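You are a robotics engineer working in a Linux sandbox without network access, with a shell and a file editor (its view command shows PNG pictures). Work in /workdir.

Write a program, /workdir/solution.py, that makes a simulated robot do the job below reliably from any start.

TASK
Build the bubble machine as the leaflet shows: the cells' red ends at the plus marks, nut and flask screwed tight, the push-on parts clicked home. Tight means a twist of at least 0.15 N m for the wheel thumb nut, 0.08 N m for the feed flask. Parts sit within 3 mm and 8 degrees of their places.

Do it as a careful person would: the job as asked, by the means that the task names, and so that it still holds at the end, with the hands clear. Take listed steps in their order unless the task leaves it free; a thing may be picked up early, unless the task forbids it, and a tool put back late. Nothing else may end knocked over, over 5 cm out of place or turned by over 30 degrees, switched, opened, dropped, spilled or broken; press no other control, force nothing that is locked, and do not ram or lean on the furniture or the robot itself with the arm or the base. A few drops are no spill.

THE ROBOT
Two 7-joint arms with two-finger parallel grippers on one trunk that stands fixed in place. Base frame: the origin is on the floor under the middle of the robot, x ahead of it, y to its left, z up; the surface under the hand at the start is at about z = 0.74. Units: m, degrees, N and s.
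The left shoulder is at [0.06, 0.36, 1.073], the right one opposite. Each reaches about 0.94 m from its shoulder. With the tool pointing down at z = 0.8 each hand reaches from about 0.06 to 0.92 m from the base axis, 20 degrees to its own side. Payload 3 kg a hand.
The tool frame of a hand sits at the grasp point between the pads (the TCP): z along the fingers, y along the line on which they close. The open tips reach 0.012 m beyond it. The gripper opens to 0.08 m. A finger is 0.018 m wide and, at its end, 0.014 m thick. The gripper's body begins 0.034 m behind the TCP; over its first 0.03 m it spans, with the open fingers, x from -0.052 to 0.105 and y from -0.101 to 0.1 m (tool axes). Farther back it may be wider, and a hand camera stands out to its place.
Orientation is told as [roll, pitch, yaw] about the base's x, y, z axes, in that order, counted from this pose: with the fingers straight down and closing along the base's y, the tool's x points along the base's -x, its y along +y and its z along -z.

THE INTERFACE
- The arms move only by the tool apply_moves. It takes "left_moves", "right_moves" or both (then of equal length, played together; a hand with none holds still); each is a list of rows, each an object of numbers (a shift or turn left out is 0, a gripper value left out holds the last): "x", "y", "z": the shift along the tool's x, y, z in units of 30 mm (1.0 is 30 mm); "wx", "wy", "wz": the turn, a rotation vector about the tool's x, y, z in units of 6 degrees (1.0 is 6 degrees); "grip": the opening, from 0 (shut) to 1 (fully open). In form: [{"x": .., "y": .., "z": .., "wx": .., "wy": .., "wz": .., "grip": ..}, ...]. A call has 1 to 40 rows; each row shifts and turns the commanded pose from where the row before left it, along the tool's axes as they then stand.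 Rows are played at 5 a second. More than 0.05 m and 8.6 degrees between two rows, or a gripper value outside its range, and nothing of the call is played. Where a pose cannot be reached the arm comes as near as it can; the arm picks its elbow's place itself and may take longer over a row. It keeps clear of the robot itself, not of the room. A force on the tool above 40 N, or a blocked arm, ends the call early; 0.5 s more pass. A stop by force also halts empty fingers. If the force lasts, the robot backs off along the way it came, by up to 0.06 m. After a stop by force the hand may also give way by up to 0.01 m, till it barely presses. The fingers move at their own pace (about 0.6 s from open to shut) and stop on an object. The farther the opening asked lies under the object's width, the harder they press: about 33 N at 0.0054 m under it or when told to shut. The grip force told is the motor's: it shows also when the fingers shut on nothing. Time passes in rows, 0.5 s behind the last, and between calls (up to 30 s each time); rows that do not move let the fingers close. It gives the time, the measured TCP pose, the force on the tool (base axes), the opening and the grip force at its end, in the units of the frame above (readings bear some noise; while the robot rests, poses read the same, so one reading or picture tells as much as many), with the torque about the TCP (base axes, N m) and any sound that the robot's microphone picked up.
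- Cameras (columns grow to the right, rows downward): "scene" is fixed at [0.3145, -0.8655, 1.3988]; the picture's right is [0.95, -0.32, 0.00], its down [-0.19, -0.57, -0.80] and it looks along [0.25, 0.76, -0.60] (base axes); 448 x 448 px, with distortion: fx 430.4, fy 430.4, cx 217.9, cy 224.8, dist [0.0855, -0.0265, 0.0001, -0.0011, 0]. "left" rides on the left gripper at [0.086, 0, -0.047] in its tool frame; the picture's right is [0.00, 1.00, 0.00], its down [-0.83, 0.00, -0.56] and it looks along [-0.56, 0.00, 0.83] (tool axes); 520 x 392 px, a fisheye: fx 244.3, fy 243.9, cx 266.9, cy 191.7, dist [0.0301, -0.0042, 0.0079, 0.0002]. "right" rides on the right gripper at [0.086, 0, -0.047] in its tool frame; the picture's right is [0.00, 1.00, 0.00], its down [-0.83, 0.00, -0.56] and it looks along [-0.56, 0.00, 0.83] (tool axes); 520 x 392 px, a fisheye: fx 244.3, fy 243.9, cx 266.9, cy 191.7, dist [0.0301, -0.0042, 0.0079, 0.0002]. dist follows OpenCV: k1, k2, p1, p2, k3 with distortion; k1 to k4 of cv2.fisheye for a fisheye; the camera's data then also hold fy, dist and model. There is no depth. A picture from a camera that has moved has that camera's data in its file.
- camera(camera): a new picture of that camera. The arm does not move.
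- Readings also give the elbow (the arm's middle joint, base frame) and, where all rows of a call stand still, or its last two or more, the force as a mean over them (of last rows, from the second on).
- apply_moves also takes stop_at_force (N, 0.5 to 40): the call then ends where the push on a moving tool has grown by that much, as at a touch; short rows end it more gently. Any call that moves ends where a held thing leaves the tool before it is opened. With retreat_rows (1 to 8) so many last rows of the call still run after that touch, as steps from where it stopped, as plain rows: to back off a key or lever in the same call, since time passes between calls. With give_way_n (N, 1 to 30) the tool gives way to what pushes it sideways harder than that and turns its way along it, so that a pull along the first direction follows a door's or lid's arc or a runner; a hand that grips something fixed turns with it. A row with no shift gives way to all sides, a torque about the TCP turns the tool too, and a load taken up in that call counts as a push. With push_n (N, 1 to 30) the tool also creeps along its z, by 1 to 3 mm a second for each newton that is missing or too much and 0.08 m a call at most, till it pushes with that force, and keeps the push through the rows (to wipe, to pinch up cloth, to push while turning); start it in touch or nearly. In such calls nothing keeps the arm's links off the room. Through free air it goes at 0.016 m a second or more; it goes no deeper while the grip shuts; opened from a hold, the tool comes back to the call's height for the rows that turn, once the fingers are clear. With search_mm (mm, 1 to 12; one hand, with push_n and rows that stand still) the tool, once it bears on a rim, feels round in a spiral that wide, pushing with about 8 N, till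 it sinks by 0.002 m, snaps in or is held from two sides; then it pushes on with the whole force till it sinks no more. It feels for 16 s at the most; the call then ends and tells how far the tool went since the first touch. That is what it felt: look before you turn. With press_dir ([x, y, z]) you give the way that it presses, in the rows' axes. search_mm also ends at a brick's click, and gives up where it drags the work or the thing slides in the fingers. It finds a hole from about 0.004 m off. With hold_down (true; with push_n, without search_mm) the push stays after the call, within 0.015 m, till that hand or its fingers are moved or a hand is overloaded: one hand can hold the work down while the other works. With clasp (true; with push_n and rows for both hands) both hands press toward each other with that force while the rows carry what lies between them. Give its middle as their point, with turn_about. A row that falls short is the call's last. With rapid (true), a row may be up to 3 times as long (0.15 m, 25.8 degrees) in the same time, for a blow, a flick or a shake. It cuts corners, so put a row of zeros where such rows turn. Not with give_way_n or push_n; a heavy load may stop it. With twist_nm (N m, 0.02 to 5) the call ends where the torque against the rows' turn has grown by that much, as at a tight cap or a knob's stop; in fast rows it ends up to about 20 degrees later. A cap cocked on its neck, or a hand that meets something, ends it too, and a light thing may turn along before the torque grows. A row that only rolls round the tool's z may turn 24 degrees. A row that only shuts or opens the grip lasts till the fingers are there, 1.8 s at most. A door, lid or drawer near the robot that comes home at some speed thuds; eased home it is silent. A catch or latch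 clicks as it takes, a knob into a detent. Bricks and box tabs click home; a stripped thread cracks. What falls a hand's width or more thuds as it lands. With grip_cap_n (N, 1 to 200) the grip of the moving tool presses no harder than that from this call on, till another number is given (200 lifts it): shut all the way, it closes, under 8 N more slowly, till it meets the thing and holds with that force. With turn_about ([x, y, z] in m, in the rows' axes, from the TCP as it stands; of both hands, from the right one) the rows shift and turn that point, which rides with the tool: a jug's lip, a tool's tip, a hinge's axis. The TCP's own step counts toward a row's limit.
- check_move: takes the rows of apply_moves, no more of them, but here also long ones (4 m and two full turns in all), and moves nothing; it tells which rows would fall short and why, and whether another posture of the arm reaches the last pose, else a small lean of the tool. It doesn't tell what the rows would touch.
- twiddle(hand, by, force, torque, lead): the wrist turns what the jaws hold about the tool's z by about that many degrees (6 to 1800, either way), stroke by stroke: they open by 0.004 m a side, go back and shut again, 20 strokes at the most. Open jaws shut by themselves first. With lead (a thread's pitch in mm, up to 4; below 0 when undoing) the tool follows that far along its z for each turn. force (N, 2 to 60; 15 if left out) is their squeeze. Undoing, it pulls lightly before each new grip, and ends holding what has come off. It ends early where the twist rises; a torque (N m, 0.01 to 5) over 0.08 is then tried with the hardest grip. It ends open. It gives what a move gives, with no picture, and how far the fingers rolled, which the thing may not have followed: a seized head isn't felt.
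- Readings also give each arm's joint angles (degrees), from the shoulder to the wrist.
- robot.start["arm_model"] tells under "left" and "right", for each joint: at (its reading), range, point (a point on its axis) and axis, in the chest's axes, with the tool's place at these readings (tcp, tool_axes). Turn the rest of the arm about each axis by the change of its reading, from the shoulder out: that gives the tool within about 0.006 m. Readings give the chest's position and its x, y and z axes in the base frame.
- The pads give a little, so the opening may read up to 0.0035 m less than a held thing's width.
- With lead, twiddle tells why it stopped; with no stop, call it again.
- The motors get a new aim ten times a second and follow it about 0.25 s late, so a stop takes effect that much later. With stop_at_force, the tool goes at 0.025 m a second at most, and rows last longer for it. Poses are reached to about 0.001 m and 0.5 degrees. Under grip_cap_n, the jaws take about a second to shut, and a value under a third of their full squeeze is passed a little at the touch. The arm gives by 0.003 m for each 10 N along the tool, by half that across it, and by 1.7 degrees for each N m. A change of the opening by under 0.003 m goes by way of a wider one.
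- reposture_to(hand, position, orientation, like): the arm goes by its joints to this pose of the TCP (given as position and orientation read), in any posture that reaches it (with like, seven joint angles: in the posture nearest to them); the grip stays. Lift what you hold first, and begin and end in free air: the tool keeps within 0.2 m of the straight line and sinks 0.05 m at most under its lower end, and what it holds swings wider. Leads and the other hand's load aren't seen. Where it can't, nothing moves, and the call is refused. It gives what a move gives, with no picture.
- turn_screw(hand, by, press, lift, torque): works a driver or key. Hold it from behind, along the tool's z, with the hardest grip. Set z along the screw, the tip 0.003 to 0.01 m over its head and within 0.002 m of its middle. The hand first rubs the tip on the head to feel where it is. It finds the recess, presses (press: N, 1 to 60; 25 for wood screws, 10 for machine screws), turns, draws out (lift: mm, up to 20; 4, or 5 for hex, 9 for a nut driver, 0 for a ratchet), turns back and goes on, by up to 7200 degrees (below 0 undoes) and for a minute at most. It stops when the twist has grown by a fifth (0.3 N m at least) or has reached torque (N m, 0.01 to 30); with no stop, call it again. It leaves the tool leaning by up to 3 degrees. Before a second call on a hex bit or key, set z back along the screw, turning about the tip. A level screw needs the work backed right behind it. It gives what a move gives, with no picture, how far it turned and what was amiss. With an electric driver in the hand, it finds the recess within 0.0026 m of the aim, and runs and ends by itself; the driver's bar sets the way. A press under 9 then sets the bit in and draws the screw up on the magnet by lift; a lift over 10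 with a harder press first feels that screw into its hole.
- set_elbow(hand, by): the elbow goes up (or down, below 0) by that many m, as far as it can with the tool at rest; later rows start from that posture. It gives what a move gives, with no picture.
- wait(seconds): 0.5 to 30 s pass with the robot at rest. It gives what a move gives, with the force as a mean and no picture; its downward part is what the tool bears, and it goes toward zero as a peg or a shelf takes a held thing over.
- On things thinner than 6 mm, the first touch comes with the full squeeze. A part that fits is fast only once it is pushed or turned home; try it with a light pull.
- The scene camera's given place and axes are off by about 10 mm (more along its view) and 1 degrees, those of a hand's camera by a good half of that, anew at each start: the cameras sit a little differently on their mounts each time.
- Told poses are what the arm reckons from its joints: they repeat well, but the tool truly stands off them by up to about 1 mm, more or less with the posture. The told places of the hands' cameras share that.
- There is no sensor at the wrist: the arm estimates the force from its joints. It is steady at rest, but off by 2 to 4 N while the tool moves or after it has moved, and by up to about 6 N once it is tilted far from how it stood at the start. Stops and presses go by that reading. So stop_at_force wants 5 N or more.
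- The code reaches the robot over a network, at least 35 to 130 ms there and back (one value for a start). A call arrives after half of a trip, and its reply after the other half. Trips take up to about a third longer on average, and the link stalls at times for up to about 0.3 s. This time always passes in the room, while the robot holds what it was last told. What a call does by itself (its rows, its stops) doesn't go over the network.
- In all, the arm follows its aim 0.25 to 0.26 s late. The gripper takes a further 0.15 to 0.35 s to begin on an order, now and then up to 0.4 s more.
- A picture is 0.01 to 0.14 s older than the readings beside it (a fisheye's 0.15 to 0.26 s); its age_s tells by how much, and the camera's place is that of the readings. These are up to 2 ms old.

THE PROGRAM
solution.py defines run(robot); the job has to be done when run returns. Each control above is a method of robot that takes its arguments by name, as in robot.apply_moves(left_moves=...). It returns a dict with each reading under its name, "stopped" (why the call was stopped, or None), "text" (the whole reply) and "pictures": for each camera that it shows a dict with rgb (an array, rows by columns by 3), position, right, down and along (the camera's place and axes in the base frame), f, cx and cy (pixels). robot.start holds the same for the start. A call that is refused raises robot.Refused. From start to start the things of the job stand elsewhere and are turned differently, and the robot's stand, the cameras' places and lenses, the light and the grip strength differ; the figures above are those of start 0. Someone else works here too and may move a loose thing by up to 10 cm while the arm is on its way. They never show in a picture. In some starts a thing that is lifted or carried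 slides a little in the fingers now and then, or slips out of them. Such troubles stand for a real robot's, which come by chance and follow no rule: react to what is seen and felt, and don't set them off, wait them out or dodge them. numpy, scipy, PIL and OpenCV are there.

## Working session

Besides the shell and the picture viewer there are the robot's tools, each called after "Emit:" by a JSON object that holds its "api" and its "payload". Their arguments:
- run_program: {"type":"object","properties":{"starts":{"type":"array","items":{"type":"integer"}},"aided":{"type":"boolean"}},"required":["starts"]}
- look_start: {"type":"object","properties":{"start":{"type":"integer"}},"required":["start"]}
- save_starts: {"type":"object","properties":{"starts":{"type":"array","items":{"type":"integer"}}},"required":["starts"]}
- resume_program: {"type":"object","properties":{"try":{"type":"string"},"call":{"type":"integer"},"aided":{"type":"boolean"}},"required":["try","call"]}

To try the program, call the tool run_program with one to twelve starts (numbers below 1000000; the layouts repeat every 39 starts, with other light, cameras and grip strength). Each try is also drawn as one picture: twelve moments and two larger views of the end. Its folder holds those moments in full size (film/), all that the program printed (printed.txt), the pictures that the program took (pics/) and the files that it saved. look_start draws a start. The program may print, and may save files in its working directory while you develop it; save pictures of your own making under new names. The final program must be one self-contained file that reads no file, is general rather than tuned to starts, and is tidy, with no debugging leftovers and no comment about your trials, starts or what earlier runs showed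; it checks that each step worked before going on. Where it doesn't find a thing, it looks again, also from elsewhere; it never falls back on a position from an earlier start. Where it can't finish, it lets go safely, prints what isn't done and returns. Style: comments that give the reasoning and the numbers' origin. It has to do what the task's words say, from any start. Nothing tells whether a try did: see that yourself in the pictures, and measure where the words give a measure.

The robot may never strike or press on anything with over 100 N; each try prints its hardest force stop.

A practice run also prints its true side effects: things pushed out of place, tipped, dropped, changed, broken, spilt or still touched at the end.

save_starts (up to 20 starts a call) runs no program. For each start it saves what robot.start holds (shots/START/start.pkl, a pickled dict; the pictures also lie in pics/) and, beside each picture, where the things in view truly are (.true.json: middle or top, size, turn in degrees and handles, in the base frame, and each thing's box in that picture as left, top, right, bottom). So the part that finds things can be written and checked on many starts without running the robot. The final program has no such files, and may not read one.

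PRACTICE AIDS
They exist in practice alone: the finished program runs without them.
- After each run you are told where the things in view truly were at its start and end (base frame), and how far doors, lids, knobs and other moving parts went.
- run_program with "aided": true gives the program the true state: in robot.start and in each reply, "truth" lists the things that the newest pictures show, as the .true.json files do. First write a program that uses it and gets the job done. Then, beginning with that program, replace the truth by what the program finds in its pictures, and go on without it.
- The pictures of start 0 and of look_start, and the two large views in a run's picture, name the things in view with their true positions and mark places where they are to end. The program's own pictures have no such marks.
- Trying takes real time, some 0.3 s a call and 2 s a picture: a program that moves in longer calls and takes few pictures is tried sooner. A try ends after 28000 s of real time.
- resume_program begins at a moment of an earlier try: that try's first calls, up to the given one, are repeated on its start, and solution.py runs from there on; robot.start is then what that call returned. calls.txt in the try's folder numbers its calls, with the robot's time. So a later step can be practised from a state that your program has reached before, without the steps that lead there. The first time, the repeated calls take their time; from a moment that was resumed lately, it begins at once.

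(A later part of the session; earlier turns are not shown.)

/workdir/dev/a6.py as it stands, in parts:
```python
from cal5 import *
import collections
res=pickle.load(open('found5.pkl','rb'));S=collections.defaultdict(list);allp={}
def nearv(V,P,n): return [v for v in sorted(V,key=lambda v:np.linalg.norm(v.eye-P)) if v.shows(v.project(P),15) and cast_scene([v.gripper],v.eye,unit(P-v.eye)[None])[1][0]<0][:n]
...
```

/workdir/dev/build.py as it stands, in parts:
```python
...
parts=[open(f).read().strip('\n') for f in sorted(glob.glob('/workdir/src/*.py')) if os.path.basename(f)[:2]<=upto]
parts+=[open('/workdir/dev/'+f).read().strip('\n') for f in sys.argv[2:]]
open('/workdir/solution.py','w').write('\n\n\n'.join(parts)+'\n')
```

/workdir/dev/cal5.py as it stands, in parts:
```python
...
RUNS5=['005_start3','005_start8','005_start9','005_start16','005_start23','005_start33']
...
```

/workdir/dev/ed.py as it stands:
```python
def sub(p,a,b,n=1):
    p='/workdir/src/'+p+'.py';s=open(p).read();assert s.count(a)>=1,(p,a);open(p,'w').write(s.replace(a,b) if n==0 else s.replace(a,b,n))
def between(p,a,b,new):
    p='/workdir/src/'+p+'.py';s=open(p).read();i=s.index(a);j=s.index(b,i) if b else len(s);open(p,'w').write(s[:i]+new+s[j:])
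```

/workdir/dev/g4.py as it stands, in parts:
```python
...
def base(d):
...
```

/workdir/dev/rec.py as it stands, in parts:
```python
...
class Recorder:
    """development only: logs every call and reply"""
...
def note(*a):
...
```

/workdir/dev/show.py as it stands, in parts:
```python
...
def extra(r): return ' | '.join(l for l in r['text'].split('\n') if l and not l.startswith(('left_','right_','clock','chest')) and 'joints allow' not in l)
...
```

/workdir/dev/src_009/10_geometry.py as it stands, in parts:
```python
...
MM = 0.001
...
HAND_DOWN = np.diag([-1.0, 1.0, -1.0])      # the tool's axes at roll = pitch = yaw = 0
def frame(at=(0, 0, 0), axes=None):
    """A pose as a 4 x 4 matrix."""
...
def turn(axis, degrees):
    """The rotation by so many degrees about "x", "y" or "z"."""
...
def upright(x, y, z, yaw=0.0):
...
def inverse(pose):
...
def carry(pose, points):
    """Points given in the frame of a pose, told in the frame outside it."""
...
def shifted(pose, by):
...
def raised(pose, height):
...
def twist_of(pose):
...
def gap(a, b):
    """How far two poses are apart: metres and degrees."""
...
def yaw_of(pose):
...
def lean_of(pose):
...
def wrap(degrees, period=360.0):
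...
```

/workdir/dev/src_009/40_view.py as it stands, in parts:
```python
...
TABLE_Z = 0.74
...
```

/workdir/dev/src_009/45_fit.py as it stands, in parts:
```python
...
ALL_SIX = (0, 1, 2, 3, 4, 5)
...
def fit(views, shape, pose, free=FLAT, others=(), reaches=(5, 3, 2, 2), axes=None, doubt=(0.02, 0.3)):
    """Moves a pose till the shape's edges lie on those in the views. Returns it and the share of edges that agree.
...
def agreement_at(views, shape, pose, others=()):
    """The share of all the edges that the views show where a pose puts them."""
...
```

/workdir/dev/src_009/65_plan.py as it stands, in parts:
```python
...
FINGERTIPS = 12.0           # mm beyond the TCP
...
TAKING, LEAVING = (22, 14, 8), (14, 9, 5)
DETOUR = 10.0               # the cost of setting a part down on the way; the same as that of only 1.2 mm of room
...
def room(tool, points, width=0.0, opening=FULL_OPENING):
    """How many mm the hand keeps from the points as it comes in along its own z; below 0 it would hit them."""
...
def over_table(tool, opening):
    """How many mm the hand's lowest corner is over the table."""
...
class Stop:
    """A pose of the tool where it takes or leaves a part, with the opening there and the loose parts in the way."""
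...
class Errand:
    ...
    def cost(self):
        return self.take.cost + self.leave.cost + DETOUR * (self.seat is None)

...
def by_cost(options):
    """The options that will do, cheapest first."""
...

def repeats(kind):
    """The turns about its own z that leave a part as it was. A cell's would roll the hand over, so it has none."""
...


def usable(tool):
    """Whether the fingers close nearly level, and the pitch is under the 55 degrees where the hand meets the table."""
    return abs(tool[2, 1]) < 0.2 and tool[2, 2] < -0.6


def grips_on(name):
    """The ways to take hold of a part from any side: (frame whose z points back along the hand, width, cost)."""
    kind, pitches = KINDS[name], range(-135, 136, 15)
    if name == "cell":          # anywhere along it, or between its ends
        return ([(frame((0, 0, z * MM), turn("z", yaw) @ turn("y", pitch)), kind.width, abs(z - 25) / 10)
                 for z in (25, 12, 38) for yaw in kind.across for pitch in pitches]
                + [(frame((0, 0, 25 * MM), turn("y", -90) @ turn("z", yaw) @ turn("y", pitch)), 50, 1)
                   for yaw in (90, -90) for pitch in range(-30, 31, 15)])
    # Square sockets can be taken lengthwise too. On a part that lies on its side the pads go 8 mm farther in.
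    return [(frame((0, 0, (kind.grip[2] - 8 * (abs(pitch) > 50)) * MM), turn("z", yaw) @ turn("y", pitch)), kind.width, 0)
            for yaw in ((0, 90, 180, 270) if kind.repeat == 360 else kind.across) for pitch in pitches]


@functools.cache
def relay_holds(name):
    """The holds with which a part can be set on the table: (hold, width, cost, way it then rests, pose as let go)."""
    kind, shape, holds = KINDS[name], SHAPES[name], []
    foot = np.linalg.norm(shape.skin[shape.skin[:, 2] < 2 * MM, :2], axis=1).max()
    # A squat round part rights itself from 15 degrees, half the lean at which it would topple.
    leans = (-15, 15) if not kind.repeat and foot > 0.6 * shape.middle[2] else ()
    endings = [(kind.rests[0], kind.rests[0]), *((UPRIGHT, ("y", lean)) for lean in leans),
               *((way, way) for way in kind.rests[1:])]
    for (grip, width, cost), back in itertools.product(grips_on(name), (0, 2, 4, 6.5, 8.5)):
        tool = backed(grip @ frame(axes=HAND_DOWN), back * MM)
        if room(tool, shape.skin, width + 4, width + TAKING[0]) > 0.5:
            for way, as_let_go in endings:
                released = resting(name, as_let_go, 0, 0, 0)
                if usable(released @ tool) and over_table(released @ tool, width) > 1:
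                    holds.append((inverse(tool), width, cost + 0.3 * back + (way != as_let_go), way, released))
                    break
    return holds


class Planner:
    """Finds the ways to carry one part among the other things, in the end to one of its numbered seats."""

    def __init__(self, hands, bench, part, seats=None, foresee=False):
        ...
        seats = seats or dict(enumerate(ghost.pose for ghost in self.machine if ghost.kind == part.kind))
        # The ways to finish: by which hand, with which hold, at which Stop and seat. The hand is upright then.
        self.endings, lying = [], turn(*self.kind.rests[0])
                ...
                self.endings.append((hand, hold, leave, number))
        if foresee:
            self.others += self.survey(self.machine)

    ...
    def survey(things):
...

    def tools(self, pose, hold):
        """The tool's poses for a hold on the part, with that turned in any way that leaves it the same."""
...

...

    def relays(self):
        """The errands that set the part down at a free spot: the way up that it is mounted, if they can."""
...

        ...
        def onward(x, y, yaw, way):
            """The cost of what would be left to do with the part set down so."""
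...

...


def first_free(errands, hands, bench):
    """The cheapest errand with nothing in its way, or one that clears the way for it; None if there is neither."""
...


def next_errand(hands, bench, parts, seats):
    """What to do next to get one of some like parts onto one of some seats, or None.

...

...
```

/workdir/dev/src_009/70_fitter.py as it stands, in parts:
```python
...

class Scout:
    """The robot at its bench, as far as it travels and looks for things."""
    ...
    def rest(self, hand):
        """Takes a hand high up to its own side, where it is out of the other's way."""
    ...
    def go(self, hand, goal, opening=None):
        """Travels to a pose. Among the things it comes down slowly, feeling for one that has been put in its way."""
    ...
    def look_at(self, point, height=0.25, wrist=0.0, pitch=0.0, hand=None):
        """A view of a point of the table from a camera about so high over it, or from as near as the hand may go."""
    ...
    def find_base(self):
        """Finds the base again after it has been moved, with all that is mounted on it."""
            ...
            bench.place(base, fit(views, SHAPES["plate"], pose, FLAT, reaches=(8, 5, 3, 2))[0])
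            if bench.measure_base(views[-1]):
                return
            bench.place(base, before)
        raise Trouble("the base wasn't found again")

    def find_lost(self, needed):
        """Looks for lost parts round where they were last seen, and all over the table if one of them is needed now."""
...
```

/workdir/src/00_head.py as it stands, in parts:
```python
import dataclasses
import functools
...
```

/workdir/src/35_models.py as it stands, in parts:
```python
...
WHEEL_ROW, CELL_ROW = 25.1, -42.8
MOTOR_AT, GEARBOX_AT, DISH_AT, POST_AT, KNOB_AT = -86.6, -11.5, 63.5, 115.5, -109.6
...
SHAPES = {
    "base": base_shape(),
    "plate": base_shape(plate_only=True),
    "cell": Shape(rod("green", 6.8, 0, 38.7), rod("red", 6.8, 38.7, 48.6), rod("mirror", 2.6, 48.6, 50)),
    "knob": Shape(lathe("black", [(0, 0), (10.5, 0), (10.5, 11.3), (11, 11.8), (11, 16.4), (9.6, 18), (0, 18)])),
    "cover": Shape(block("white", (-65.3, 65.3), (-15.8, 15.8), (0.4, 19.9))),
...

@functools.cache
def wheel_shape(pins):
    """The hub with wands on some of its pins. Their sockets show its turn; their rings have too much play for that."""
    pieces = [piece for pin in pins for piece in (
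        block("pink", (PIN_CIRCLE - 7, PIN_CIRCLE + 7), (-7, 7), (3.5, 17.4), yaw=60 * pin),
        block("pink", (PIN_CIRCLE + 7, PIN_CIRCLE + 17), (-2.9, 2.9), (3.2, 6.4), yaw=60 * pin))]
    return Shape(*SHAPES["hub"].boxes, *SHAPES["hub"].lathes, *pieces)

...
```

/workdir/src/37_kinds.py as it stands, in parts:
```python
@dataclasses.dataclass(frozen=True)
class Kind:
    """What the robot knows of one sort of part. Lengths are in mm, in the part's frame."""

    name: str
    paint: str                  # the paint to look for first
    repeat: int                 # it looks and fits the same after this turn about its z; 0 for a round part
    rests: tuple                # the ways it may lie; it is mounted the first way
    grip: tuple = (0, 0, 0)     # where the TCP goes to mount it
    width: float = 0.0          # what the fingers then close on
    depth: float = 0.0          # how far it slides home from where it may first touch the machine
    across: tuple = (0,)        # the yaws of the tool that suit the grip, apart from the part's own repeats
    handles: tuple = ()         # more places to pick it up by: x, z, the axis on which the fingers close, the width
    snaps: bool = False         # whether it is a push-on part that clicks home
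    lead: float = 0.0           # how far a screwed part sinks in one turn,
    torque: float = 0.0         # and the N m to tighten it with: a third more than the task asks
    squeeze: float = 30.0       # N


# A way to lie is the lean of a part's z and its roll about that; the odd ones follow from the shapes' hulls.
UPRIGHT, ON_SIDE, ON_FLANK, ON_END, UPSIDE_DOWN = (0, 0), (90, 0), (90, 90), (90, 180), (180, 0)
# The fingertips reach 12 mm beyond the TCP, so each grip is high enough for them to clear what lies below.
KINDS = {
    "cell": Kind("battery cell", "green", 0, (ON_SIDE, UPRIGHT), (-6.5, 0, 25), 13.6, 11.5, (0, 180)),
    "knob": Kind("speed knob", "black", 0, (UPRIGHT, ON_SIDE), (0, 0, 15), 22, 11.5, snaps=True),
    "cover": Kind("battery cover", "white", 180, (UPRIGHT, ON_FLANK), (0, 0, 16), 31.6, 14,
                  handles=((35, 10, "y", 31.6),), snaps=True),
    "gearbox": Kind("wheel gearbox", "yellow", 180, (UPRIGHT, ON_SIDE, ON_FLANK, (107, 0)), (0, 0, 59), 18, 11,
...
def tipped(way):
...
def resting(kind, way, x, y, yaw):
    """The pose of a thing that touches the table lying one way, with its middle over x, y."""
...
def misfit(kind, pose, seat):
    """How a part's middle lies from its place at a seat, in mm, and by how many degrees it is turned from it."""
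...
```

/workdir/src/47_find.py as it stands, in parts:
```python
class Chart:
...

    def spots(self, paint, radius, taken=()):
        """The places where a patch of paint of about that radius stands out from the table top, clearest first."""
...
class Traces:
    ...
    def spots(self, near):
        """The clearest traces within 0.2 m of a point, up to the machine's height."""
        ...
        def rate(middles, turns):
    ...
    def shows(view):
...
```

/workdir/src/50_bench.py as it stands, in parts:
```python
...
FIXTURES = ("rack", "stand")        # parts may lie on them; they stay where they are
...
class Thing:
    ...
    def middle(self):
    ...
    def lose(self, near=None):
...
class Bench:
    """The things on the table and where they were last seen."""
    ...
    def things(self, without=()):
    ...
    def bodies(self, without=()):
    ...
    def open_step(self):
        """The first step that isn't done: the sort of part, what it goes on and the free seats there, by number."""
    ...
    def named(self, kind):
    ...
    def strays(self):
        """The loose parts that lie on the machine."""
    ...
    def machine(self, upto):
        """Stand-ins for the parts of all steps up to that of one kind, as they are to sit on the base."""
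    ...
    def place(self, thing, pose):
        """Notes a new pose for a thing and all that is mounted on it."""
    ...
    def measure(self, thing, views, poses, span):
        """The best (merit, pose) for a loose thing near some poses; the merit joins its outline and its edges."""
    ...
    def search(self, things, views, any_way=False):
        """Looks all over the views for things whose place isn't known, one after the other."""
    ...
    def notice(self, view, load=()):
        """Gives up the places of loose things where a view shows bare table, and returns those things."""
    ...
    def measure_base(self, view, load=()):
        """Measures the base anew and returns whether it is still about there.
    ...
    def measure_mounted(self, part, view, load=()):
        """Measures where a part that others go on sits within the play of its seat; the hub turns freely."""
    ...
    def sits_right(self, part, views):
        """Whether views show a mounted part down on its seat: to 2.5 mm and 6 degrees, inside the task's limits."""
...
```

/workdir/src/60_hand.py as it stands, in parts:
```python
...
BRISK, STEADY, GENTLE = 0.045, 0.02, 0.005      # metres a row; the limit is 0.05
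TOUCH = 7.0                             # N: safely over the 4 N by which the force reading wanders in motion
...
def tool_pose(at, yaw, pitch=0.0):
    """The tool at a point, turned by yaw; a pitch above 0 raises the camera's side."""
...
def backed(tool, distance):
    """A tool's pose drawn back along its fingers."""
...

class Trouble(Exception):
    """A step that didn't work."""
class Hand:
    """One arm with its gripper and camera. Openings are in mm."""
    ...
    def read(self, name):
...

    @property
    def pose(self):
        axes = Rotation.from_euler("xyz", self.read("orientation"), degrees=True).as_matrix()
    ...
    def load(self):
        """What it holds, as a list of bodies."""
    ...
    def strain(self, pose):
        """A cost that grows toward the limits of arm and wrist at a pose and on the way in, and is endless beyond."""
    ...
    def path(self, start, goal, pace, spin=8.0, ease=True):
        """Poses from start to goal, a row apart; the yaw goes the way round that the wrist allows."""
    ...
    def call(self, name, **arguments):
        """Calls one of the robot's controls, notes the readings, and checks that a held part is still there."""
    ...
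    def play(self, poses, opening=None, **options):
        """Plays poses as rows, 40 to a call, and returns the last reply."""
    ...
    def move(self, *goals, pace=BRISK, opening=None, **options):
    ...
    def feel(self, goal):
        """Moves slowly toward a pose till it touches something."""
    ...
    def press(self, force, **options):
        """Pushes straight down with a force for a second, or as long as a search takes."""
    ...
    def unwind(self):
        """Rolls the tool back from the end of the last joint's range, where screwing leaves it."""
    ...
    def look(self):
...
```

```bash
cd /workdir && cat > /tmp/e2.py <<'E'
import sys;sys.path.insert(0,'/workdir/dev')
from ed import *
between('65_plan','@dataclasses.dataclass\nclass Errand','    @property\n    def cost','''@dataclasses.dataclass
class Grasp:
    """A way to hold a part, and how the part is set on the table from there."""

    hold: np.ndarray            # the part's pose in the tool's frame
    width: float
    way: tuple                  # the way it comes to lie,
    lean: float = 0.0           # and by how much it leans from that as it is let go
    cost: float = 0.0


@dataclasses.dataclass
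class Errand:
    """A way to carry a part: by which hand, how it is held, from where, and to which seat or place on the table."""

    hand: Hand
    part: Thing
    grasp: Grasp
    take: Stop
    leave: Stop
    number: int = None          # the seat's number in its step; None for the table

    @property
    def end(self):
        return self.leave.tool @ self.grasp.hold

''')
sub('65_plan','DETOUR * (self.seat is None)','DETOUR * (self.number is None)')
between('65_plan','def usable(','class Planner','''def usable(tool):
    """Whether the fingers close within 25 degrees of level, and the hand leans by under the 55 where it meets the table."""
    return abs(tool[2, 1]) < 0.42 and tool[2, 2] < -0.58


def grips_on(name):
    """The ways to take hold of a part from any side: (frame whose z points back along the hand, width, cost)."""
    kind, pitches = KINDS[name], np.arange(-180, 180, 7.5)
    if name == "cell":          # anywhere along it, or between its ends
        return ([(frame((0, 0, z * MM), turn("z", yaw) @ turn("y", pitch)), kind.width, abs(z - 25) / 10)
                 for z in (25, 12, 38) for yaw in kind.across for pitch in pitches]
                + [(frame((0, 0, 25 * MM), turn("y", -90) @ turn("z", yaw) @ turn("y", pitch)), 50, 1)
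                   for yaw in (90, -90) for pitch in range(-30, 31, 15)])
    # The middle of what the pads hold lies 8 mm beyond the TCP. Square sockets can be taken lengthwise too.
    places = [(frame((0, 0, (kind.grip[2] - 8) * MM), turn("z", yaw)), kind.width, 0)
              for yaw in ((0, 90, 180, 270) if kind.repeat == 360 else kind.across)]
    places += [(frame((x * MM, 0, z * MM), turn("x", 90 * (axis == "z")) @ turn("z", yaw)), width, 1)
               for x, z, axis, width in kind.handles for yaw in (0, 180)]
    return [(place @ tipped((pitch, 0)), width, cost) for place, width, cost in places for pitch in pitches]


@functools.cache
def releases(name, roll):
    """The ways to let a part go on the table, best first: (way it comes to lie, lean from that, pose, cost).

    A part rights itself from a lean about the roll's axis. The share of its toppling angle that is allowed grows with
    that angle, since a tall part would swing over to its other side where a flat one just falls flat.
    """
    rests, skin = KINDS[name].rests, SHAPES[name].skin - SHAPES[name].skin.mean(axis=0)
    ways = [(way, 0, DETOUR * (way != rests[0]) * (1 + way[0] / 90)) for way in rests]
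    for side in (roll, roll + 180) if rests[0] == UPRIGHT else ():
        heights = [-carry(tipped((lean, side)), skin)[:, 2].min() for lean in range(91)]
        topples = np.argmax(np.diff(heights, append=0) < 0)
        ways += [((0, side), lean, 1 + lean / 15) for lean in np.arange(7.5, topples ** 2 / 90, 7.5)]
    return [(way, lean, resting(name, (way[0] + lean, way[1]), 0, 0, 0), cost)
            for way, lean, cost in sorted(ways, key=lambda entry: entry[2])]


@functools.cache
def relay_grasps(name):
    """All the grasps from which a part can be set on the table. The deeper it lies in the fingers, the better."""
    grasps = []
    for (grip, width, cost), back in itertools.product(grips_on(name), (0, 3, 6, 8, 10.5)):
        tool = backed(grip @ frame(axes=HAND_DOWN), back * MM)
        if room(tool, SHAPES[name].skin, width + 4, width + TAKING[-1]) > 0.5:
            for way, lean, pose, more in releases(name, round(math.degrees(math.atan2(grip[0, 1], grip[1, 1])))):
                if usable(pose @ tool) and over_table(pose @ tool, width + LEAVING[-1]) > 1:
                    grasps.append(Grasp(inverse(tool), width, way, lean, cost + more + (back / 7) ** 3))
                    break
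    return by_cost(grasps)


''')
between('65_plan','        # The ways to finish','        if foresee','''        # The ways to finish: by which hand, with which grasp, at which Stop and seat. The hand is upright then.
        self.endings, self.onward, way = [], {}, self.kind.rests[0]
        for hand, yaw, number in itertools.product(hands, self.kind.across, seats):
            tool = frame(np.array(self.kind.grip) * MM, tipped(way)[:3, :3].T @ turn("z", yaw) @ HAND_DOWN)
            grasp = Grasp(inverse(tool), self.kind.width, way)
            leave = self.best_stop(hand, seats[number], grasp, LEAVING)
            if leave.cost < math.inf:
                self.endings.append((hand, grasp, leave, number))
''')
between('65_plan','    def tools(self','    def spots','''    def tools(self, pose, grasp):
        """The tool's poses for a grasp on the part, with that turned in any way that leaves it the same."""
        return [tool for tool in pose @ repeats(self.part.kind) @ inverse(grasp.hold) if usable(tool)]

    def best_stop(self, hand, pose, grasp, plays):
        stops = by_cost(self.rate(hand, tool, grasp.width, plays) for tool in self.tools(pose, grasp))
        return stops[0] if stops else Stop(math.inf, pose @ inverse(grasp.hold))

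    def mountings(self):
        """The errands that take the part straight to a seat."""
        for hand, grasp, leave, number in self.endings:
            yield Errand(hand, self.part, grasp, self.best_stop(hand, self.part.pose, grasp, TAKING), leave, number)

''')
between('65_plan','    def relays(self','def first_free','''    def cost_left(self, way, x, y, yaw):
        """The cost of what would be left to do with the part set down so."""
        key = way, x, y, yaw % (360 if self.part.kind == "cell" else self.kind.repeat or 30)
        if key not in self.onward:
            pose = resting(self.part.kind, *key)
            self.onward[key] = min([2 * DETOUR, *(hand.strain(tool) + leave.cost for hand, grasp, leave, _ in self.endings
                                                  for tool in self.tools(pose, grasp))])
        return self.onward[key]

    def set_downs(self, hand, grasp, take):
        """The errands that set the part down at a free spot from one grasp."""
        released = resting(self.part.kind, (grasp.way[0] + grasp.lean, grasp.way[1]), 0, 0, 0) @ inverse(grasp.hold)
        for (cost, (x, y, _)), yaw in itertools.product(self.spots(hand), range(0, 360, 30)):
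            leave = self.rate(hand, upright(x, y, 0, yaw) @ released, grasp.width, LEAVING)
            if leave.cost < math.inf:
                leave.cost += cost + self.cost_left(grasp.way, x, y, yaw)
                yield Errand(hand, self.part, grasp, take, leave)

    def relays(self, count=4):
        """The errands that set the part down elsewhere, from each hand's best few grasps."""
        for hand in self.hands:
            takes = []
            for grasp in relay_grasps(self.part.kind):
                if len(takes) >= count and takes[count - 1][0].cost < grasp.cost + 2:
                    break
                take = self.best_stop(hand, self.part.pose, grasp, TAKING)
                if take.cost < math.inf:
                    take.cost += grasp.cost + (180 - lean_of(take.tool)) / 25
                    takes = sorted([*takes, (take, grasp)], key=lambda entry: entry[0].cost)
            for take, grasp in takes[:count]:
                yield from self.set_downs(hand, grasp, take)


''')
between('65_plan','def repeats(kind)','def usable','''@functools.cache
def repeats(kind):
    """The turns about its own z that leave a part as it was. A cell's would roll the hand over, so it has none."""
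    return np.array([upright(0, 0, 0, yaw) for yaw in range(0, 360, 360 if kind == "cell" else KINDS[kind].repeat or 15)])


''')
between('65_plan','def next_errand',None,'''def next_errand(hands, bench, parts, seats=None):
    """What to do next to get one of some like parts onto one of some seats, or else just elsewhere; or None.

    A part that lies too far out or on its side is first set down elsewhere, and so is one that stands in the way.
    """
    planners = [Planner(hands, bench, part, seats) for part in parts if part.pose is not None]
    errands = by_cost(errand for planner in planners if seats for errand in planner.mountings())
    if not errands or errands[0].cost > DETOUR:
        errands += [errand for planner in planners for errand in planner.relays()]
    return first_free(errands, hands, bench)


def in_shadow(hands, bench):
    """The parts that lie so near the machine that no hand could take them at their turn, when it has grown."""
    wheel_row = carry(bench.base.pose, np.array([(x, WHEEL_ROW, 0) for x in (MOTOR_AT, 0, POST_AT)]) * MM)
    return [part for part in bench.things()
            if part.loose and np.linalg.norm(wheel_row - part.middle, axis=1).min() < 0.22
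            and not by_cost(Planner(hands, bench, part, foresee=True).mountings())]
''')

between('70_fitter','class Trouble','class Scout','')
between('70_fitter','    def find_lost',None,'''    def look_round(self, point, wrists):
        """Views of a point from several sides, as far as a hand gets there; things that have gone are noticed."""
        views = []
        for wrist in wrists:
            try:
                views.append(self.look_at(point, 0.25, wrist))
                self.bench.notice(views[-1])
            except Trouble as trouble:
                print(f"{trouble}; looking from elsewhere")
        return views

    def find(self, part, needed):
        """Looks for a part round where it was last seen, and all over the table if it is needed now."""
        rounds = [] if part.last_seen is None else [[(part.last_seen, (-50, 70))], [(part.last_seen, (10, -110, 120))]]
        if needed:
            rounds += [[((x, side * y), (wrist,)) for x, y, wrist in ((0.35, 0.15, 100), (0.35, 0.5, -30),
                                                                      (0.6, 0.58, 100), (0.85, 0.4, -30),
                                                                      (0.85, 0.1, 100), (0.6, 0.3, -30))]
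                       for side in (-1, 1)]
        views = []
        for lookouts in rounds:
            views += [view for point, wrists in lookouts for view in self.look_round(point, wrists)]
            if views:
                self.bench.search([part], views, any_way=True)
            if part.pose is not None:
                return
        part.last_seen = None


# ---------------------------------------------------------------- the work

class Fitter(Scout):
    """The robot at its bench, as it takes parts and mounts them."""

    def check_hold(self, hand, view):
        """Measures how the held part lies in the fingers, and returns whether the view shows that clearly.

        A slide along the fingers looks much like a shift toward the camera, so it is believed only where it is large.
        """
        shape, others, held, axes = hand.part.shape, self.bench.bodies(), view.tool @ hand.hold, view.tool[:3, :3]
        pose, agreed = max((fit([view], shape, shifted(held, slide * MM * axes[:, 2]), ALL_SIX, others,
                                (5, 3, 2, 2, 2, 2), axes, ((2 * MM, 0.3 * MM, 3 * MM), (0.005, 0.05, 0.05)))
                            for slide in (0, 3, 6)), key=lambda found: agreement_at([view], shape, found[0], others))
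        slide = (carry(pose, shape.middle) - carry(held, shape.middle)) @ axes[:, 2]
        swing = math.degrees(twist_of(pose @ inverse(held))[3:] @ axes[:, 1])
        if abs(slide) < 1.2 * MM and abs(swing) < 1.5:
            pose, agreed = fit([view], shape, held, ALL_SIX, others, (5, 3, 2, 2), axes,
                               ((2 * MM, 0.3 * MM, 0.4 * MM), (0.005, 0.01, 0.05)))
        note("  hold", agreed, slide / MM, swing, twist_of(inverse(view.tool) @ pose @ inverse(hand.hold)) / MM, hand.opening)  # dev
        if agreed > 0.3:
            hand.hold = inverse(view.tool) @ pose
        return agreed > 0.3

    def take(self, errand):
        """Looks at a part from close by and grips it."""
        hand, part, grasp, bench = errand.hand, errand.part, errand.grasp, self.bench
        planned = part.pose
        behind = max(0.045, 0.03 - carry(grasp.hold, part.shape.crease_points)[:, 2].min())
        self.go(hand, backed(errand.take.tool, behind), errand.take.opening)
        view = hand.look()
        merit, pose = bench.measure(part, [view], [planned], 0.012)
        note("  hover", merit, misfit(part.kind, pose, planned))  # dev
        if merit < 0.45:
            part.lose()
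            raise Trouble(f"{part} isn't where it was")
        part.pose = pose
        if bench.notice(view) or np.linalg.norm(misfit(part.kind, pose, planned)[0]) > 5:
            raise Trouble(f"things have been moved round {part}")
        tool = pose @ inverse(planned) @ errand.take.tool
        part.lose()
        hand.move(backed(tool, behind - 0.01), pace=GENTLE)
        if hand.feel(tool)["stopped"] and gap(hand.pose, tool)[0] > 2.5 * MM:
            raise Trouble(f"the fingers met something on their way down to {part}")
        hand.play([hand.aim], 0.0, grip_cap_n=KINDS[part.kind].squeeze)
        note("  grip", hand.opening, hand.read("grasp_force"), twist_of(inverse(tool) @ hand.pose) / MM)  # dev
        # The pads give by up to 3.5 mm, and foam by some more.
        if not max(1, grasp.width - 5) < hand.opening < grasp.width + 1.5:
            hand.play([hand.aim], errand.take.opening)
            raise Trouble(f"the fingers didn't close on {part}")
        # Closing fingers bring the part to their middle and square to their pads.
        hand.part, hand.width = part, hand.opening
        hand.hold = shifted(grasp.hold, (inverse(hand.pose) @ tool)[:3, 3] * (1, 0, 1))
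        arm_drop(hand)  # dev

    def lift(self, hand):
        """Lifts the held part gently, out of whatever it stands in."""
        reply = hand.move(raised(hand.aim, (KINDS[hand.part.kind].depth + 14) * MM), pace=2 * GENTLE)
        if reply["stopped"]:
            raise Trouble(f"the {hand.side} hand was {reply['stopped']}")

    def let_go(self, hand, opening):
        """Opens the fingers and draws them back."""
        hand.part = None
        hand.play([hand.aim], opening)
        hand.move(backed(hand.aim, 0.045), pace=STEADY)

    def set_down(self, errand):
        """Sets the held part down on the table, by feel."""
        hand, part = errand.hand, errand.part
        self.lift(hand)
        self.go(hand, raised(errand.end @ inverse(hand.hold), 0.03))
        view = hand.look()
        self.bench.notice(view, hand.load)
        clear = self.check_hold(hand, view)
        hand.feel(raised(errand.end @ inverse(hand.hold), -5 * MM))
        height = (hand.pose @ hand.hold - errand.end)[2, 3]
        note("  set down", (hand.pose @ hand.hold - errand.end)[:3, 3] / MM)  # dev
        part.pose = errand.end
        if errand.grasp.lean or not clear or abs(height) > 2.5 * MM:
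            part.lose()
        self.let_go(hand, errand.leave.opening)

    def line_up(self, hand, parent, seat):
        """Brings the held part over its seat and measures both there."""
        bench, over = self.bench, (KINDS[hand.part.kind].depth + 14) * MM
        self.lift(hand)
        self.go(hand, raised(parent.pose @ seat @ inverse(hand.hold), over))
        view = hand.look()
        if not bench.measure_base(view, hand.load):
            bench.base.last_seen = bench.base.middle
            raise Trouble("the base isn't where it was")
        if not self.check_hold(hand, view):
            raise Trouble(f"{hand.part} has turned in the fingers")
        if parent is not bench.base:
            bench.measure_mounted(parent, view, hand.load)

    def slide_home(self, hand, goal):
        """Lowers the held part into its seat and returns whether it went home; a screwed one only meets its thread."""
        kind = KINDS[hand.part.kind]

        def home():
            return (hand.pose - goal)[2, 3] / MM < (kind.depth - 4 if kind.torque else 2.5)

        def clicked(reply):
            note("   ", (hand.pose - goal)[:3, 3] / MM, hand.read("force"), extra(reply)[:70])  # dev
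            return kind.snaps and ("snap" in reply["text"] or "click" in reply["text"])

        if hand.aim[2, 3] > goal[2, 3] + (kind.depth + 8) * MM:
            hand.move(raised(goal, (kind.depth + 8) * MM), raised(goal, (kind.depth + 4) * MM), pace=GENTLE)
        done = clicked(hand.feel(raised(goal, -3 * MM)))
        if kind.snaps and not done:
            done = clicked(hand.press(14))
        if not done and not home():
            done = clicked(hand.press(14 if kind.snaps else 8, search_mm=3))
        if kind.snaps and not done:
            done = clicked(hand.press(25))
        return done or home()

    def screw_tight(self, hand, goal):
        """Turns the held nut or flask down its thread. One that binds before half the way is undone and held again."""
        part, kind, rolled = hand.part, KINDS[hand.part.kind], 0
        to_go = 360 * (hand.pose - goal)[2, 3] / MM / kind.lead
        hand.part = None            # the thread holds it from here on
        for _ in range(5):
            reply = hand.call("twiddle", hand=hand.side, by=1800, lead=kind.lead, torque=kind.torque)
            hand.aim, rolled = hand.pose, rolled + reply["fingers rolled"]
            note("  twiddle", to_go, (hand.pose - goal)[:3, 3] / MM, hand.read("force"), hand.opening, extra(reply), hub_truth(hand))  # dev
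            if reply["stopped"]:
                break
        if "torque asked" in str(reply["stopped"]) and rolled > to_go / 2:
            return True
        for _ in range(5):
            reply = hand.call("twiddle", hand=hand.side, by=-1800, lead=-kind.lead, torque=2 * kind.torque)
            hand.aim = hand.pose
            note("  undo", (hand.pose - goal)[:3, 3] / MM, hand.read("force"), hand.opening, extra(reply))  # dev
            if hand.opening < kind.width + 1.5:
                hand.part = part
                self.lift(hand)
                hand.unwind()
                return False
        raise Trouble(f"{part} turns neither tight nor loose")

    def mount(self, errand):
        """Puts the held part on its seat, lets go and checks by a picture that it sits there."""
        hand, part, bench = errand.hand, errand.part, self.bench
        kind, (_, parent, _) = KINDS[part.kind], bench.open_step()
        seat = inverse(parent.pose) @ errand.end
        # One that has dropped into its seat may have caught there, so it isn't pulled out but only pushed home.
        off, turned = misfit(part.kind, hand.pose @ hand.hold, errand.end)
        in_seat = math.hypot(*off[:2]) < 2 and off[2] < kind.depth - 4 and turned < 6
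        if in_seat:
            seat = min(seat @ repeats(part.kind), key=lambda same: gap(parent.pose @ same, hand.pose @ hand.hold)[1])
        for attempt in range(3):
            if attempt or not in_seat:
                self.line_up(hand, parent, seat)
            goal = parent.pose @ seat @ inverse(hand.hold)
            if self.slide_home(hand, goal) and (not kind.torque or self.screw_tight(hand, goal)):
                break
        else:
            raise Trouble(f"{part} wouldn't go home")
        part.parent, part.number = parent, errand.number
        bench.place(part, parent.pose @ seat)
        self.let_go(hand, errand.leave.opening)
        if kind.torque:
            hand.unwind()
        view = hand.look()
        bench.measure_base(view)
        if parent is not bench.base:
            bench.measure_mounted(parent, view)
        if not bench.sits_right(part, [view]):
            self.inspect(part)

    def inspect(self, part):
        """Looks at a mounted part from three sides. If it isn't on its seat, it counts as loose again."""
        views = self.look_round(part.middle, (-50, 10, 70))
        if views and not self.bench.sits_right(part, views):
            print(f"{part} doesn't sit right")
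            note("UNMOUNT", part.kind)  # dev
            part.lose()

    def straighten_wheel(self):
        """Turns the free hub by a wand's socket till two of its pins lie along the base, as the leaflet shows."""
        bench, hub = self.bench, self.bench.named("hub")
        # The pads keep outside the nut's flange, which covers the inner third of the sockets.
        grasps = [Grasp(inverse(tool_pose((10 * MM, 0, 14 * MM), yaw)), KINDS["wand"].width, UPRIGHT) for yaw in (0, 180)]
        for _ in range(3):
            view = self.look_at(hub.middle, 0.24)
            if bench.measure_base(view):
                bench.measure_mounted(hub, view)
            turned = wrap(yaw_of(inverse(bench.base.pose) @ hub.pose), 60)
            note("wheel", turned, hub_truth(self.hands[0]))  # dev
            if abs(turned) < 3:
                return
            planners = [Planner(self.hands, bench, part) for part in bench.parts if part.kind == "wand"]
            stop, hand = min(((planner.best_stop(hand, planner.part.pose, grasp, LEAVING), hand)
                              for planner, hand, grasp in itertools.product(planners, self.hands, grasps)),
                             key=lambda option: option[0].cost)
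            if stop.cost == math.inf:
                raise Trouble("no hand reaches the wheel")
            self.go(hand, backed(stop.tool, 0.03), stop.opening)
            if not hand.feel(stop.tool)["stopped"]:
                hand.play([hand.aim], 0.0, grip_cap_n=12)
                arc = [hub.pose @ upright(0, 0, 0, -share * turned) for share in np.linspace(0, 1, 5)[1:]]
                reply = hand.move(*(pose @ inverse(hub.pose) @ stop.tool for pose in arc), pace=MM, stop_at_force=TOUCH)
                note("  turned", extra(reply), hand.read("force"), hand.opening)  # dev
                bench.place(hub, arc[-1])
            self.let_go(hand, stop.opening)

    def recover(self, errand):
        """After trouble: sets down a part that is still held, and lifts the hand clear."""
        hand = errand.hand
        for _ in range(2):
            try:
                hand.call("wait", seconds=1.0)
                hand.aim = hand.pose
                if hand.part:
                    planner = Planner(self.hands, self.bench, hand.part)
                    for aside in by_cost(planner.set_downs(hand, errand.grasp, errand.take)):
                        if not aside.leave.blockers:
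                            return self.set_down(aside)
                break
            except Trouble as trouble:
                print(trouble)
                note("TROUBLE 2", trouble)  # dev
        self.free(hand)

    def free(self, hand):
        """Lifts a hand clear. What is still between its fingers is first set down on whatever is below."""
        hand.aim = hand.pose
        if hand.opening > 1 and hand.read("grasp_force") > 5:
            if hand.part:
                hand.part.lose(hand.pose[:3, 3])
            hand.part = None
            hand.feel(raised(hand.aim, TABLE_Z + FINGERTIPS * MM - hand.aim[2, 3]))
            hand.play([hand.aim], hand.opening + LEAVING[1])
        hand.move(backed(hand.aim, 0.045), pace=STEADY)

    def carry_out(self, errand):
        """Runs an errand, and puts things in order again if it goes wrong."""
        note(errand.part.kind, "RELAY" if errand.number is None else "mount", errand.hand.side, errand.take.cost, errand.leave.cost, errand.take.opening, errand.leave.opening, errand.take.tool[:3, 3] / MM, errand.leave.tool[:3, 3] / MM, 180 - lean_of(errand.take.tool), 180 - lean_of(errand.leave.tool), errand.grasp.way, errand.grasp.lean)  # dev
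        try:
            self.take(errand)
            (self.set_down if errand.number is None else self.mount)(errand)
        except Trouble as trouble:
            print(f"{trouble}; trying again")
            note("TROUBLE", trouble)  # dev
            self.recover(errand)

    def choose_errand(self, kind, parent, seats, foresee):
        """The next errand of a step. Parts that lie on the machine go first, then those that it would grow over."""
        bench = self.bench
        seats = {number: parent.pose @ seat for number, seat in seats.items()}
        for part in bench.strays() + (in_shadow(self.hands, bench) if foresee else []):
            errand = next_errand(self.hands, bench, [part], seats if part.kind == kind else None)
            if errand:
                return errand
        return next_errand(self.hands, bench, [part for part in bench.parts if part.kind == kind and part.loose], seats)

    def build(self):
        """Works through the leaflet's steps. Each part gets a few tries to spare for detours and mishaps."""
        bench, tries = self.bench, collections.Counter()
        while step := bench.open_step():
            kind, _, seats = step
            tries[kind, len(seats)] += 1
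            if tries[kind, len(seats)] > 12:
                if dev_skip(bench, step): continue  # dev
                raise Trouble(f"{bench.named(kind)} couldn't be mounted")
            try:
                if bench.base.last_seen is not None:
                    self.find_base()
                for part in bench.parts:
                    if part.pose is None:
                        self.find(part, needed=part.kind == kind)
                if kind == "nut":
                    self.straighten_wheel()
                # Gearbox and hub are where the machine grows higher and wider than the hand's body passes.
                errand = self.choose_errand(*step, foresee=kind in ("gearbox", "hub") and tries[kind, 1] < 6)
                if errand is None:
                    # What can't be taken as it is thought to lie gets another look.
                    tries[kind, len(seats)] += 3
                    note("NO ERRAND", kind)  # dev
                    for part in bench.things():
                        if part.kind == kind and part.loose:
                            part.lose()
                else:
                    self.carry_out(errand)
            except Trouble as trouble:
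                print(f"{trouble}; trying again")
                note("TROUBLE 3", trouble)  # dev
                for hand in self.hands:
                    self.free(hand)
        dev_end(self)  # dev

    def leave(self):
        """Takes both hands out of the way, empty."""
        for hand in self.hands:
            self.free(hand)
            self.rest(hand)


def run(robot):
    robot = Recorder(robot)  # dev
    fitter = Fitter(robot)
    try:
        fitter.survey()
        fitter.build()
    except (Trouble, robot.Refused) as trouble:
        print(f"Stopped: {trouble}")
    fitter.leave()
    undone = [KINDS[part.kind].name for part in fitter.bench.parts if part.loose]
    print(f"Not mounted: {', '.join(undone)}." if undone else "The bubble machine is built.")
''')
sub('70_fitter','''            if bench.measure_base(views[-1]):
                return''','''            if bench.measure_base(views[-1]):
                base.last_seen = None
                return''')
sub('00_head','import dataclasses','import collections\nimport dataclasses')
E
python /tmp/e2.py && cat > dev/p1.py <<'E'
from cal5 import *
import time,lib
g=globals();g['note']=lambda *a:None
def layout(run):
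    f=f'lay_{run}.pkl'
    W=Bench();W.base.pose,W.leaflet.pose,W.top,P=pickle.load(open(f,'rb'))
    for p,q in zip(W.parts,P): p.pose=q
    return W
def hands():
    H=[Hand.__new__(Hand) for _ in 'rl'];H[0].side,H[1].side='right','left';return H
def do(W,e):
    if e.number is not None:
        e.part.parent=W.open_step()[1];e.part.number=e.number;W.place(e.part,e.end)
        return f'{e.part.kind}:{e.hand.side[0]}{e.take.cost:.0f}+{e.leave.cost:.0f}'
    m=carry(e.end,e.part.shape.middle);back=carry(e.grasp.hold,e.part.shape.middle)
    s=f'[{e.part.kind} {e.hand.side[0]}{e.take.cost:.0f}+{e.leave.cost:.0f} {e.part.middle[:2].round(2)}>{m[:2].round(2)} {180-lean_of(e.take.tool):.0f}>{180-lean_of(e.leave.tool):.0f} w{e.grasp.width} {e.grasp.way} {e.grasp.lean}]'
    rel=resting(e.part.kind,(e.grasp.way[0]+e.grasp.lean,e.grasp.way[1]),0,0,0)
    e.part.pose=resting(e.part.kind,e.grasp.way,*m[:2],yaw_of(e.end@inverse(rel)));return s
def simulate(W):
    F=Fitter.__new__(Fitter);F.hands=hands();F.bench=W;out=[];t0=time.time();n=0
    while (step:=W.open_step()) and n<40:
        e=F.choose_errand(*step,foresee=step[0] in('gearbox','hub'));n+=1
        if e is None: out.append(step[0].upper()+'!NONE');break
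        out.append(do(W,e))
    print('%.0fs'%(time.time()-t0),*out)
if __name__=='__main__':
    for run in RUNS5:
        W=layout(run);print(run);simulate(W)
E
cat dev/meas.py | head -8; cd dev && python p1.py
```

```text
from lib import *
globals().update(loadsrc('99'))
import cam as C
def pic(f):
    d=json.load(open(f[:-4]+'.json'));d['rgb']=cv2.imread(f)[:,:,::-1].copy();return d
def fingermask(v,px):
    return (px[:,1]>250)&((px[:,0]<215)|(px[:,0]>335))|(px[:,1]>345)
def fitdims(views,build,dims,free,pose,posefree=(0,1,5),lens=False,jitter=0,reaches=(8,5,3,2,1.5,1.5),others=(),verbose=True,prior=3.0,mask=None):
005_start3
8s cell:r2+2 cell:r6+2 knob:l1+2 cover:r1+4 [wand r2+1 [ 0.66 -0.19]>[ 0.75 -0.51] 0>0 w14 (0, 0) 0] gearbox:l0+0 motor:r0+1 fan:r0+0 dish:r0+1 duct:l0+1 wick:r1+1 hub:r0+2 wand:r0+3 wand:r1+3 wand:r0+6 wand:r0+6 wand:r1+6 wand:r0+7 nut:r0+1 arm:r1+5 flask:r1+0
005_start8
13s [cell l6+2 [0.5  0.39]>[0.55 0.48] 15>15 w50 (90, 0) 0] cell:l0+2 cell:l3+2 knob:l0+2 cover:r5+4 [arm l3+5 [0.64 0.05]>[0.74 0.46] 0>0 w17.8 (0, 0) 0] gearbox:l0+0 motor:l1+1 fan:l1+0 dish:l0+5 duct:l1+1 wick:r0+1 hub:r1+2 wand:r0+3 wand:r0+3 wand:r1+6 wand:l1+6 wand:r1+6 wand:l1+7 nut:r0+1 arm:l1+2 flask:l0+0
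005_start9
8s cell:r13+2 [wick r1+2 [0.58 0.1 ]>[ 0.69 -0.5 ] 0>0 w26 (0, 0) 0] cell:l4+2 knob:r1+1 cover:r2+4 gearbox:l0+0 MOTOR!NONE
005_start16
10s cell:l2+2 cell:l2+2 knob:l0+2 cover:l1+4 [flask l1+2 [0.81 0.06]>[0.76 0.5 ] 15>15 w34 (0, 0) 0] gearbox:l0+0 motor:l0+1 fan:l1+0 dish:l0+4 [duct l1+1 [0.86 0.39]>[0.75 0.36] 15>15 w57 (0, 0) 0] duct:l0+1 wick:l0+1 hub:r1+2 wand:r0+3 wand:r0+3 wand:l0+6 wand:r0+6 wand:r1+6 wand:l1+6 nut:r0+1 arm:r1+2 flask:l0+0
005_start23
21s cell:r1+2 [cell l5+2 [0.53 0.17]>[0.52 0.38] 0>0 w50 (90, 0) 0] cell:l0+2 knob:l1+2 cover:r1+4 [wick l0+2 [0.61 0.14]>[0.62 0.45] 0>0 w26 (0, 0) 0] [flask l6+2 [0.63 0.08]>[0.75 0.46] 36>52 w34 (0, 0) 0] [wand r6+1 [ 0.55 -0.24]>[ 0.5  -0.42] 15>15 w14 (0, 0) 0] [wand r3+1 [ 0.39 -0.17]>[ 0.48 -0.54] 0>0 w14 (0, 0) 0] [arm r4+4 [ 0.7  -0.12]>[ 0.76 -0.42] 0>0 w17.8 (0, 0) 0] gearbox:l0+0 motor:l0+1 fan:l0+0 dish:r1+1 duct:l0+1 wick:l0+1 hub:r0+2 wand:r0+3 wand:l1+3 wand:r0+6 wand:r0+6 wand:r1+6 wand:r1+7 nut:r0+1 arm:r1+2 flask:l0+0
005_start33
11s cell:l1+2 [cell l2+3 [0.51 0.16]>[0.55 0.2 ] 0>0 w13.6 (90, 0) 0] cell:r1+2 knob:l1+1 cover:r1+4 [wand r5+1 [ 0.52 -0.28]>[ 0.54 -0.33] 15>15 w14 (0, 0) 0] [arm r2+4 [ 0.7  -0.11]>[0.55 0.15] 0>0 w29.4 (0, 0) 0] gearbox:r0+0 motor:l0+1 fan:l0+0 dish:r1+1 duct:l0+1 wick:r0+1 hub:r0+2 wand:r0+3 wand:r0+3 wand:r0+6 wand:r0+6 wand:l1+6 wand:r1+6 nut:r0+1 arm:l1+3 flask:l0+0
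```

```bash
cd /workdir/dev && cat > p2.py <<'E'
from p1 import *
print([p.kind for p in layout('005_start9').parts if p.pose is None])
for kind in sys.argv[1:] or KINDS:
    if kind in FIXTURES: continue
    t=time.time();n=len(relay_grasps(kind));print(kind,n,'%.1fs'%(time.time()-t),end=' ')
    print(sorted({(round(l)) for w,l,_,_ in releases(kind,0)})[-1],sorted({(round(l)) for w,l,_,_ in releases(kind,90)})[-1])
    for way in KINDS[kind].rests[1:]:
        W=layout('005_start8');H=hands();p=W.named(kind)
        for q in W.parts:
            if q is not p: q.pose=None
        p.pose=resting(kind,way,.55,-.35,40);seats={0:[g for g in W.machine(kind) if g.kind==kind][0].pose};out=[];t=time.time()
        for i in range(3):
            e=next_errand(H,W,[p],seats)
            if e is None: out.append('NONE');break
            if e.number is not None: out.append('OK');break
            tcp=inverse(e.grasp.hold)[:3,3]/MM;s=do(W,e);out.append(s[:1]+s.split(' ')[1]+' '+s.split(']')[2]+' tcp%s]'%tcp.round(0))
        print('    ',way,'%.0fs'%(time.time()-t),*out)
E
python p2.py
```

```text
['motor']
cell 400 0.3s 0 0
     (0, 0) 1s [r11+20  8>8 w13.6 (0, 0) 0 tcp[ 0.  0. 25.]] [r11+20  8>8 w13.6 (0, 0) 0 tcp[ 0.  0. 25.]] [r11+20  8>8 w13.6 (0, 0) 0 tcp[ 0.  0. 25.]]
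knob 78 0.1s 22 22
     (90, 0) 1s [r6+2  45>30 w22 (0, 0) 15.0 tcp[-6.  0. 13.]] OK
cover 262 0.2s 68 30
     (90, 90) 0s NONE
gearbox 322 0.4s 8 0
     (90, 0) 1s [r3+1  45>45 w18 (0, 0) 0 tcp[-4.  0. 55.]] OK
     (90, 90) 1s [r3+1  45>45 w18 (0, 0) 0 tcp[-0. -4. 55.]] OK
     (107, 0) 1s [r4+1  54>52 w18 (0, 0) 0 tcp[-6.  0. 56.]] OK
motor 113 0.1s 15 15
     (90, 0) 0s [r5+1  45>30 w24 (0, 0) 15.0 tcp[-4.  0. 22.]] OK
fan 116 0.1s 60 82
     (129, 20) 0s NONE
     (180, 0) 0s NONE
dish 185 0.1s 52 52
     (90, 0) 0s [r4+2  52>30 w52 (0, 0) 7.5 tcp[ 0.  0. 16.]] OK
     (180, 0) 1s [r31+20  0>0 w52 (180, 0) 0 tcp[-0.  0. 10.]] [r31+20  0>0 w52 (180, 0) 0 tcp[-0.  0. 10.]] [r31+20  0>0 w52 (180, 0) 0 tcp[-0.  0. 10.]]
duct 126 0.0s 22 22
     (90, 0) 0s [r2+1  47>45 w57 (0, 0) 0 tcp[-2.  0. 44.]] OK
wick 112 0.0s 8 8
     (90, 0) 0s [r3+1  45>45 w26 (0, 0) 0 tcp[-4.  0. 44.]] OK
hub 12 0.1s 75 75
     (180, 0) 0s NONE
wand 900 0.3s 75 60
     (90, 180) 0s [r5+1  45>30 w33.6 (0, -180) 15.0 tcp[46. -0.  4.]] OK
     (90, 101) 0s [r9+1  34>49 w3.1 (0, 180) 67.5 tcp[48.  4.  1.]] OK
     (90, -101) 0s [r7+1  4>25 w3.1 (0, -117) 67.5 tcp[43.  0.  2.]] OK
     (169, 0) 0s [r11+2  49>52 w14 (0, 0) 67.5 tcp[-9.  0.  1.]] OK
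nut 461 0.2s 75 75
     (180, 0) 2s [r31+20  0>0 w59.3 (180, 0) 0 tcp[0. 0. 1.]] [r31+20  0>0 w59.3 (180, 0) 0 tcp[0. 0. 1.]] [r31+20  0>0 w59.3 (180, 0) 0 tcp[0. 0. 1.]]
arm 882 0.3s 68 45
     (90, 180) 0s [r5+4  52>30 w29.4 (0, -180) 7.5 tcp[54. -0. 10.]] OK
     (90, 96) 1s [r22+20  6>6 w16 (90, 96) 0 tcp[52.  0.  8.]] [r22+20  6>6 w16 (90, 96) 0 tcp[52.  0.  8.]] [r22+20  6>6 w16 (90, 96) 0 tcp[52.  0.  8.]]
     (90, -96) 0s [r9+3  39>49 w16 (0, 180) 67.5 tcp[54. -2.  8.]] OK
     (180, 0) 1s [r31+20  0>0 w17.8 (180, 0) 0 tcp[-0.  0.  1.]] [r31+20  0>0 w17.8 (180, 0) 0 tcp[-0.  0.  1.]] [r31+20  0>0 w17.8 (180, 0) 0 tcp[-0.  0.  1.]]
flask 143 0.0s 0 0
     (90, 0) 0s [r2+1  45>45 w34 (0, 0) 0 tcp[-2.  0. 44.]] OK
     (180, 0) 1s [r32+20  45>45 w34 (180, 0) 0 tcp[-2.  0. 40.]] [r32+20  45>45 w34 (180, 0) 0 tcp[-2.  0. 40.]] [r32+20  45>45 w34 (180, 0) 0 tcp[-2.  0. 40.]]
```

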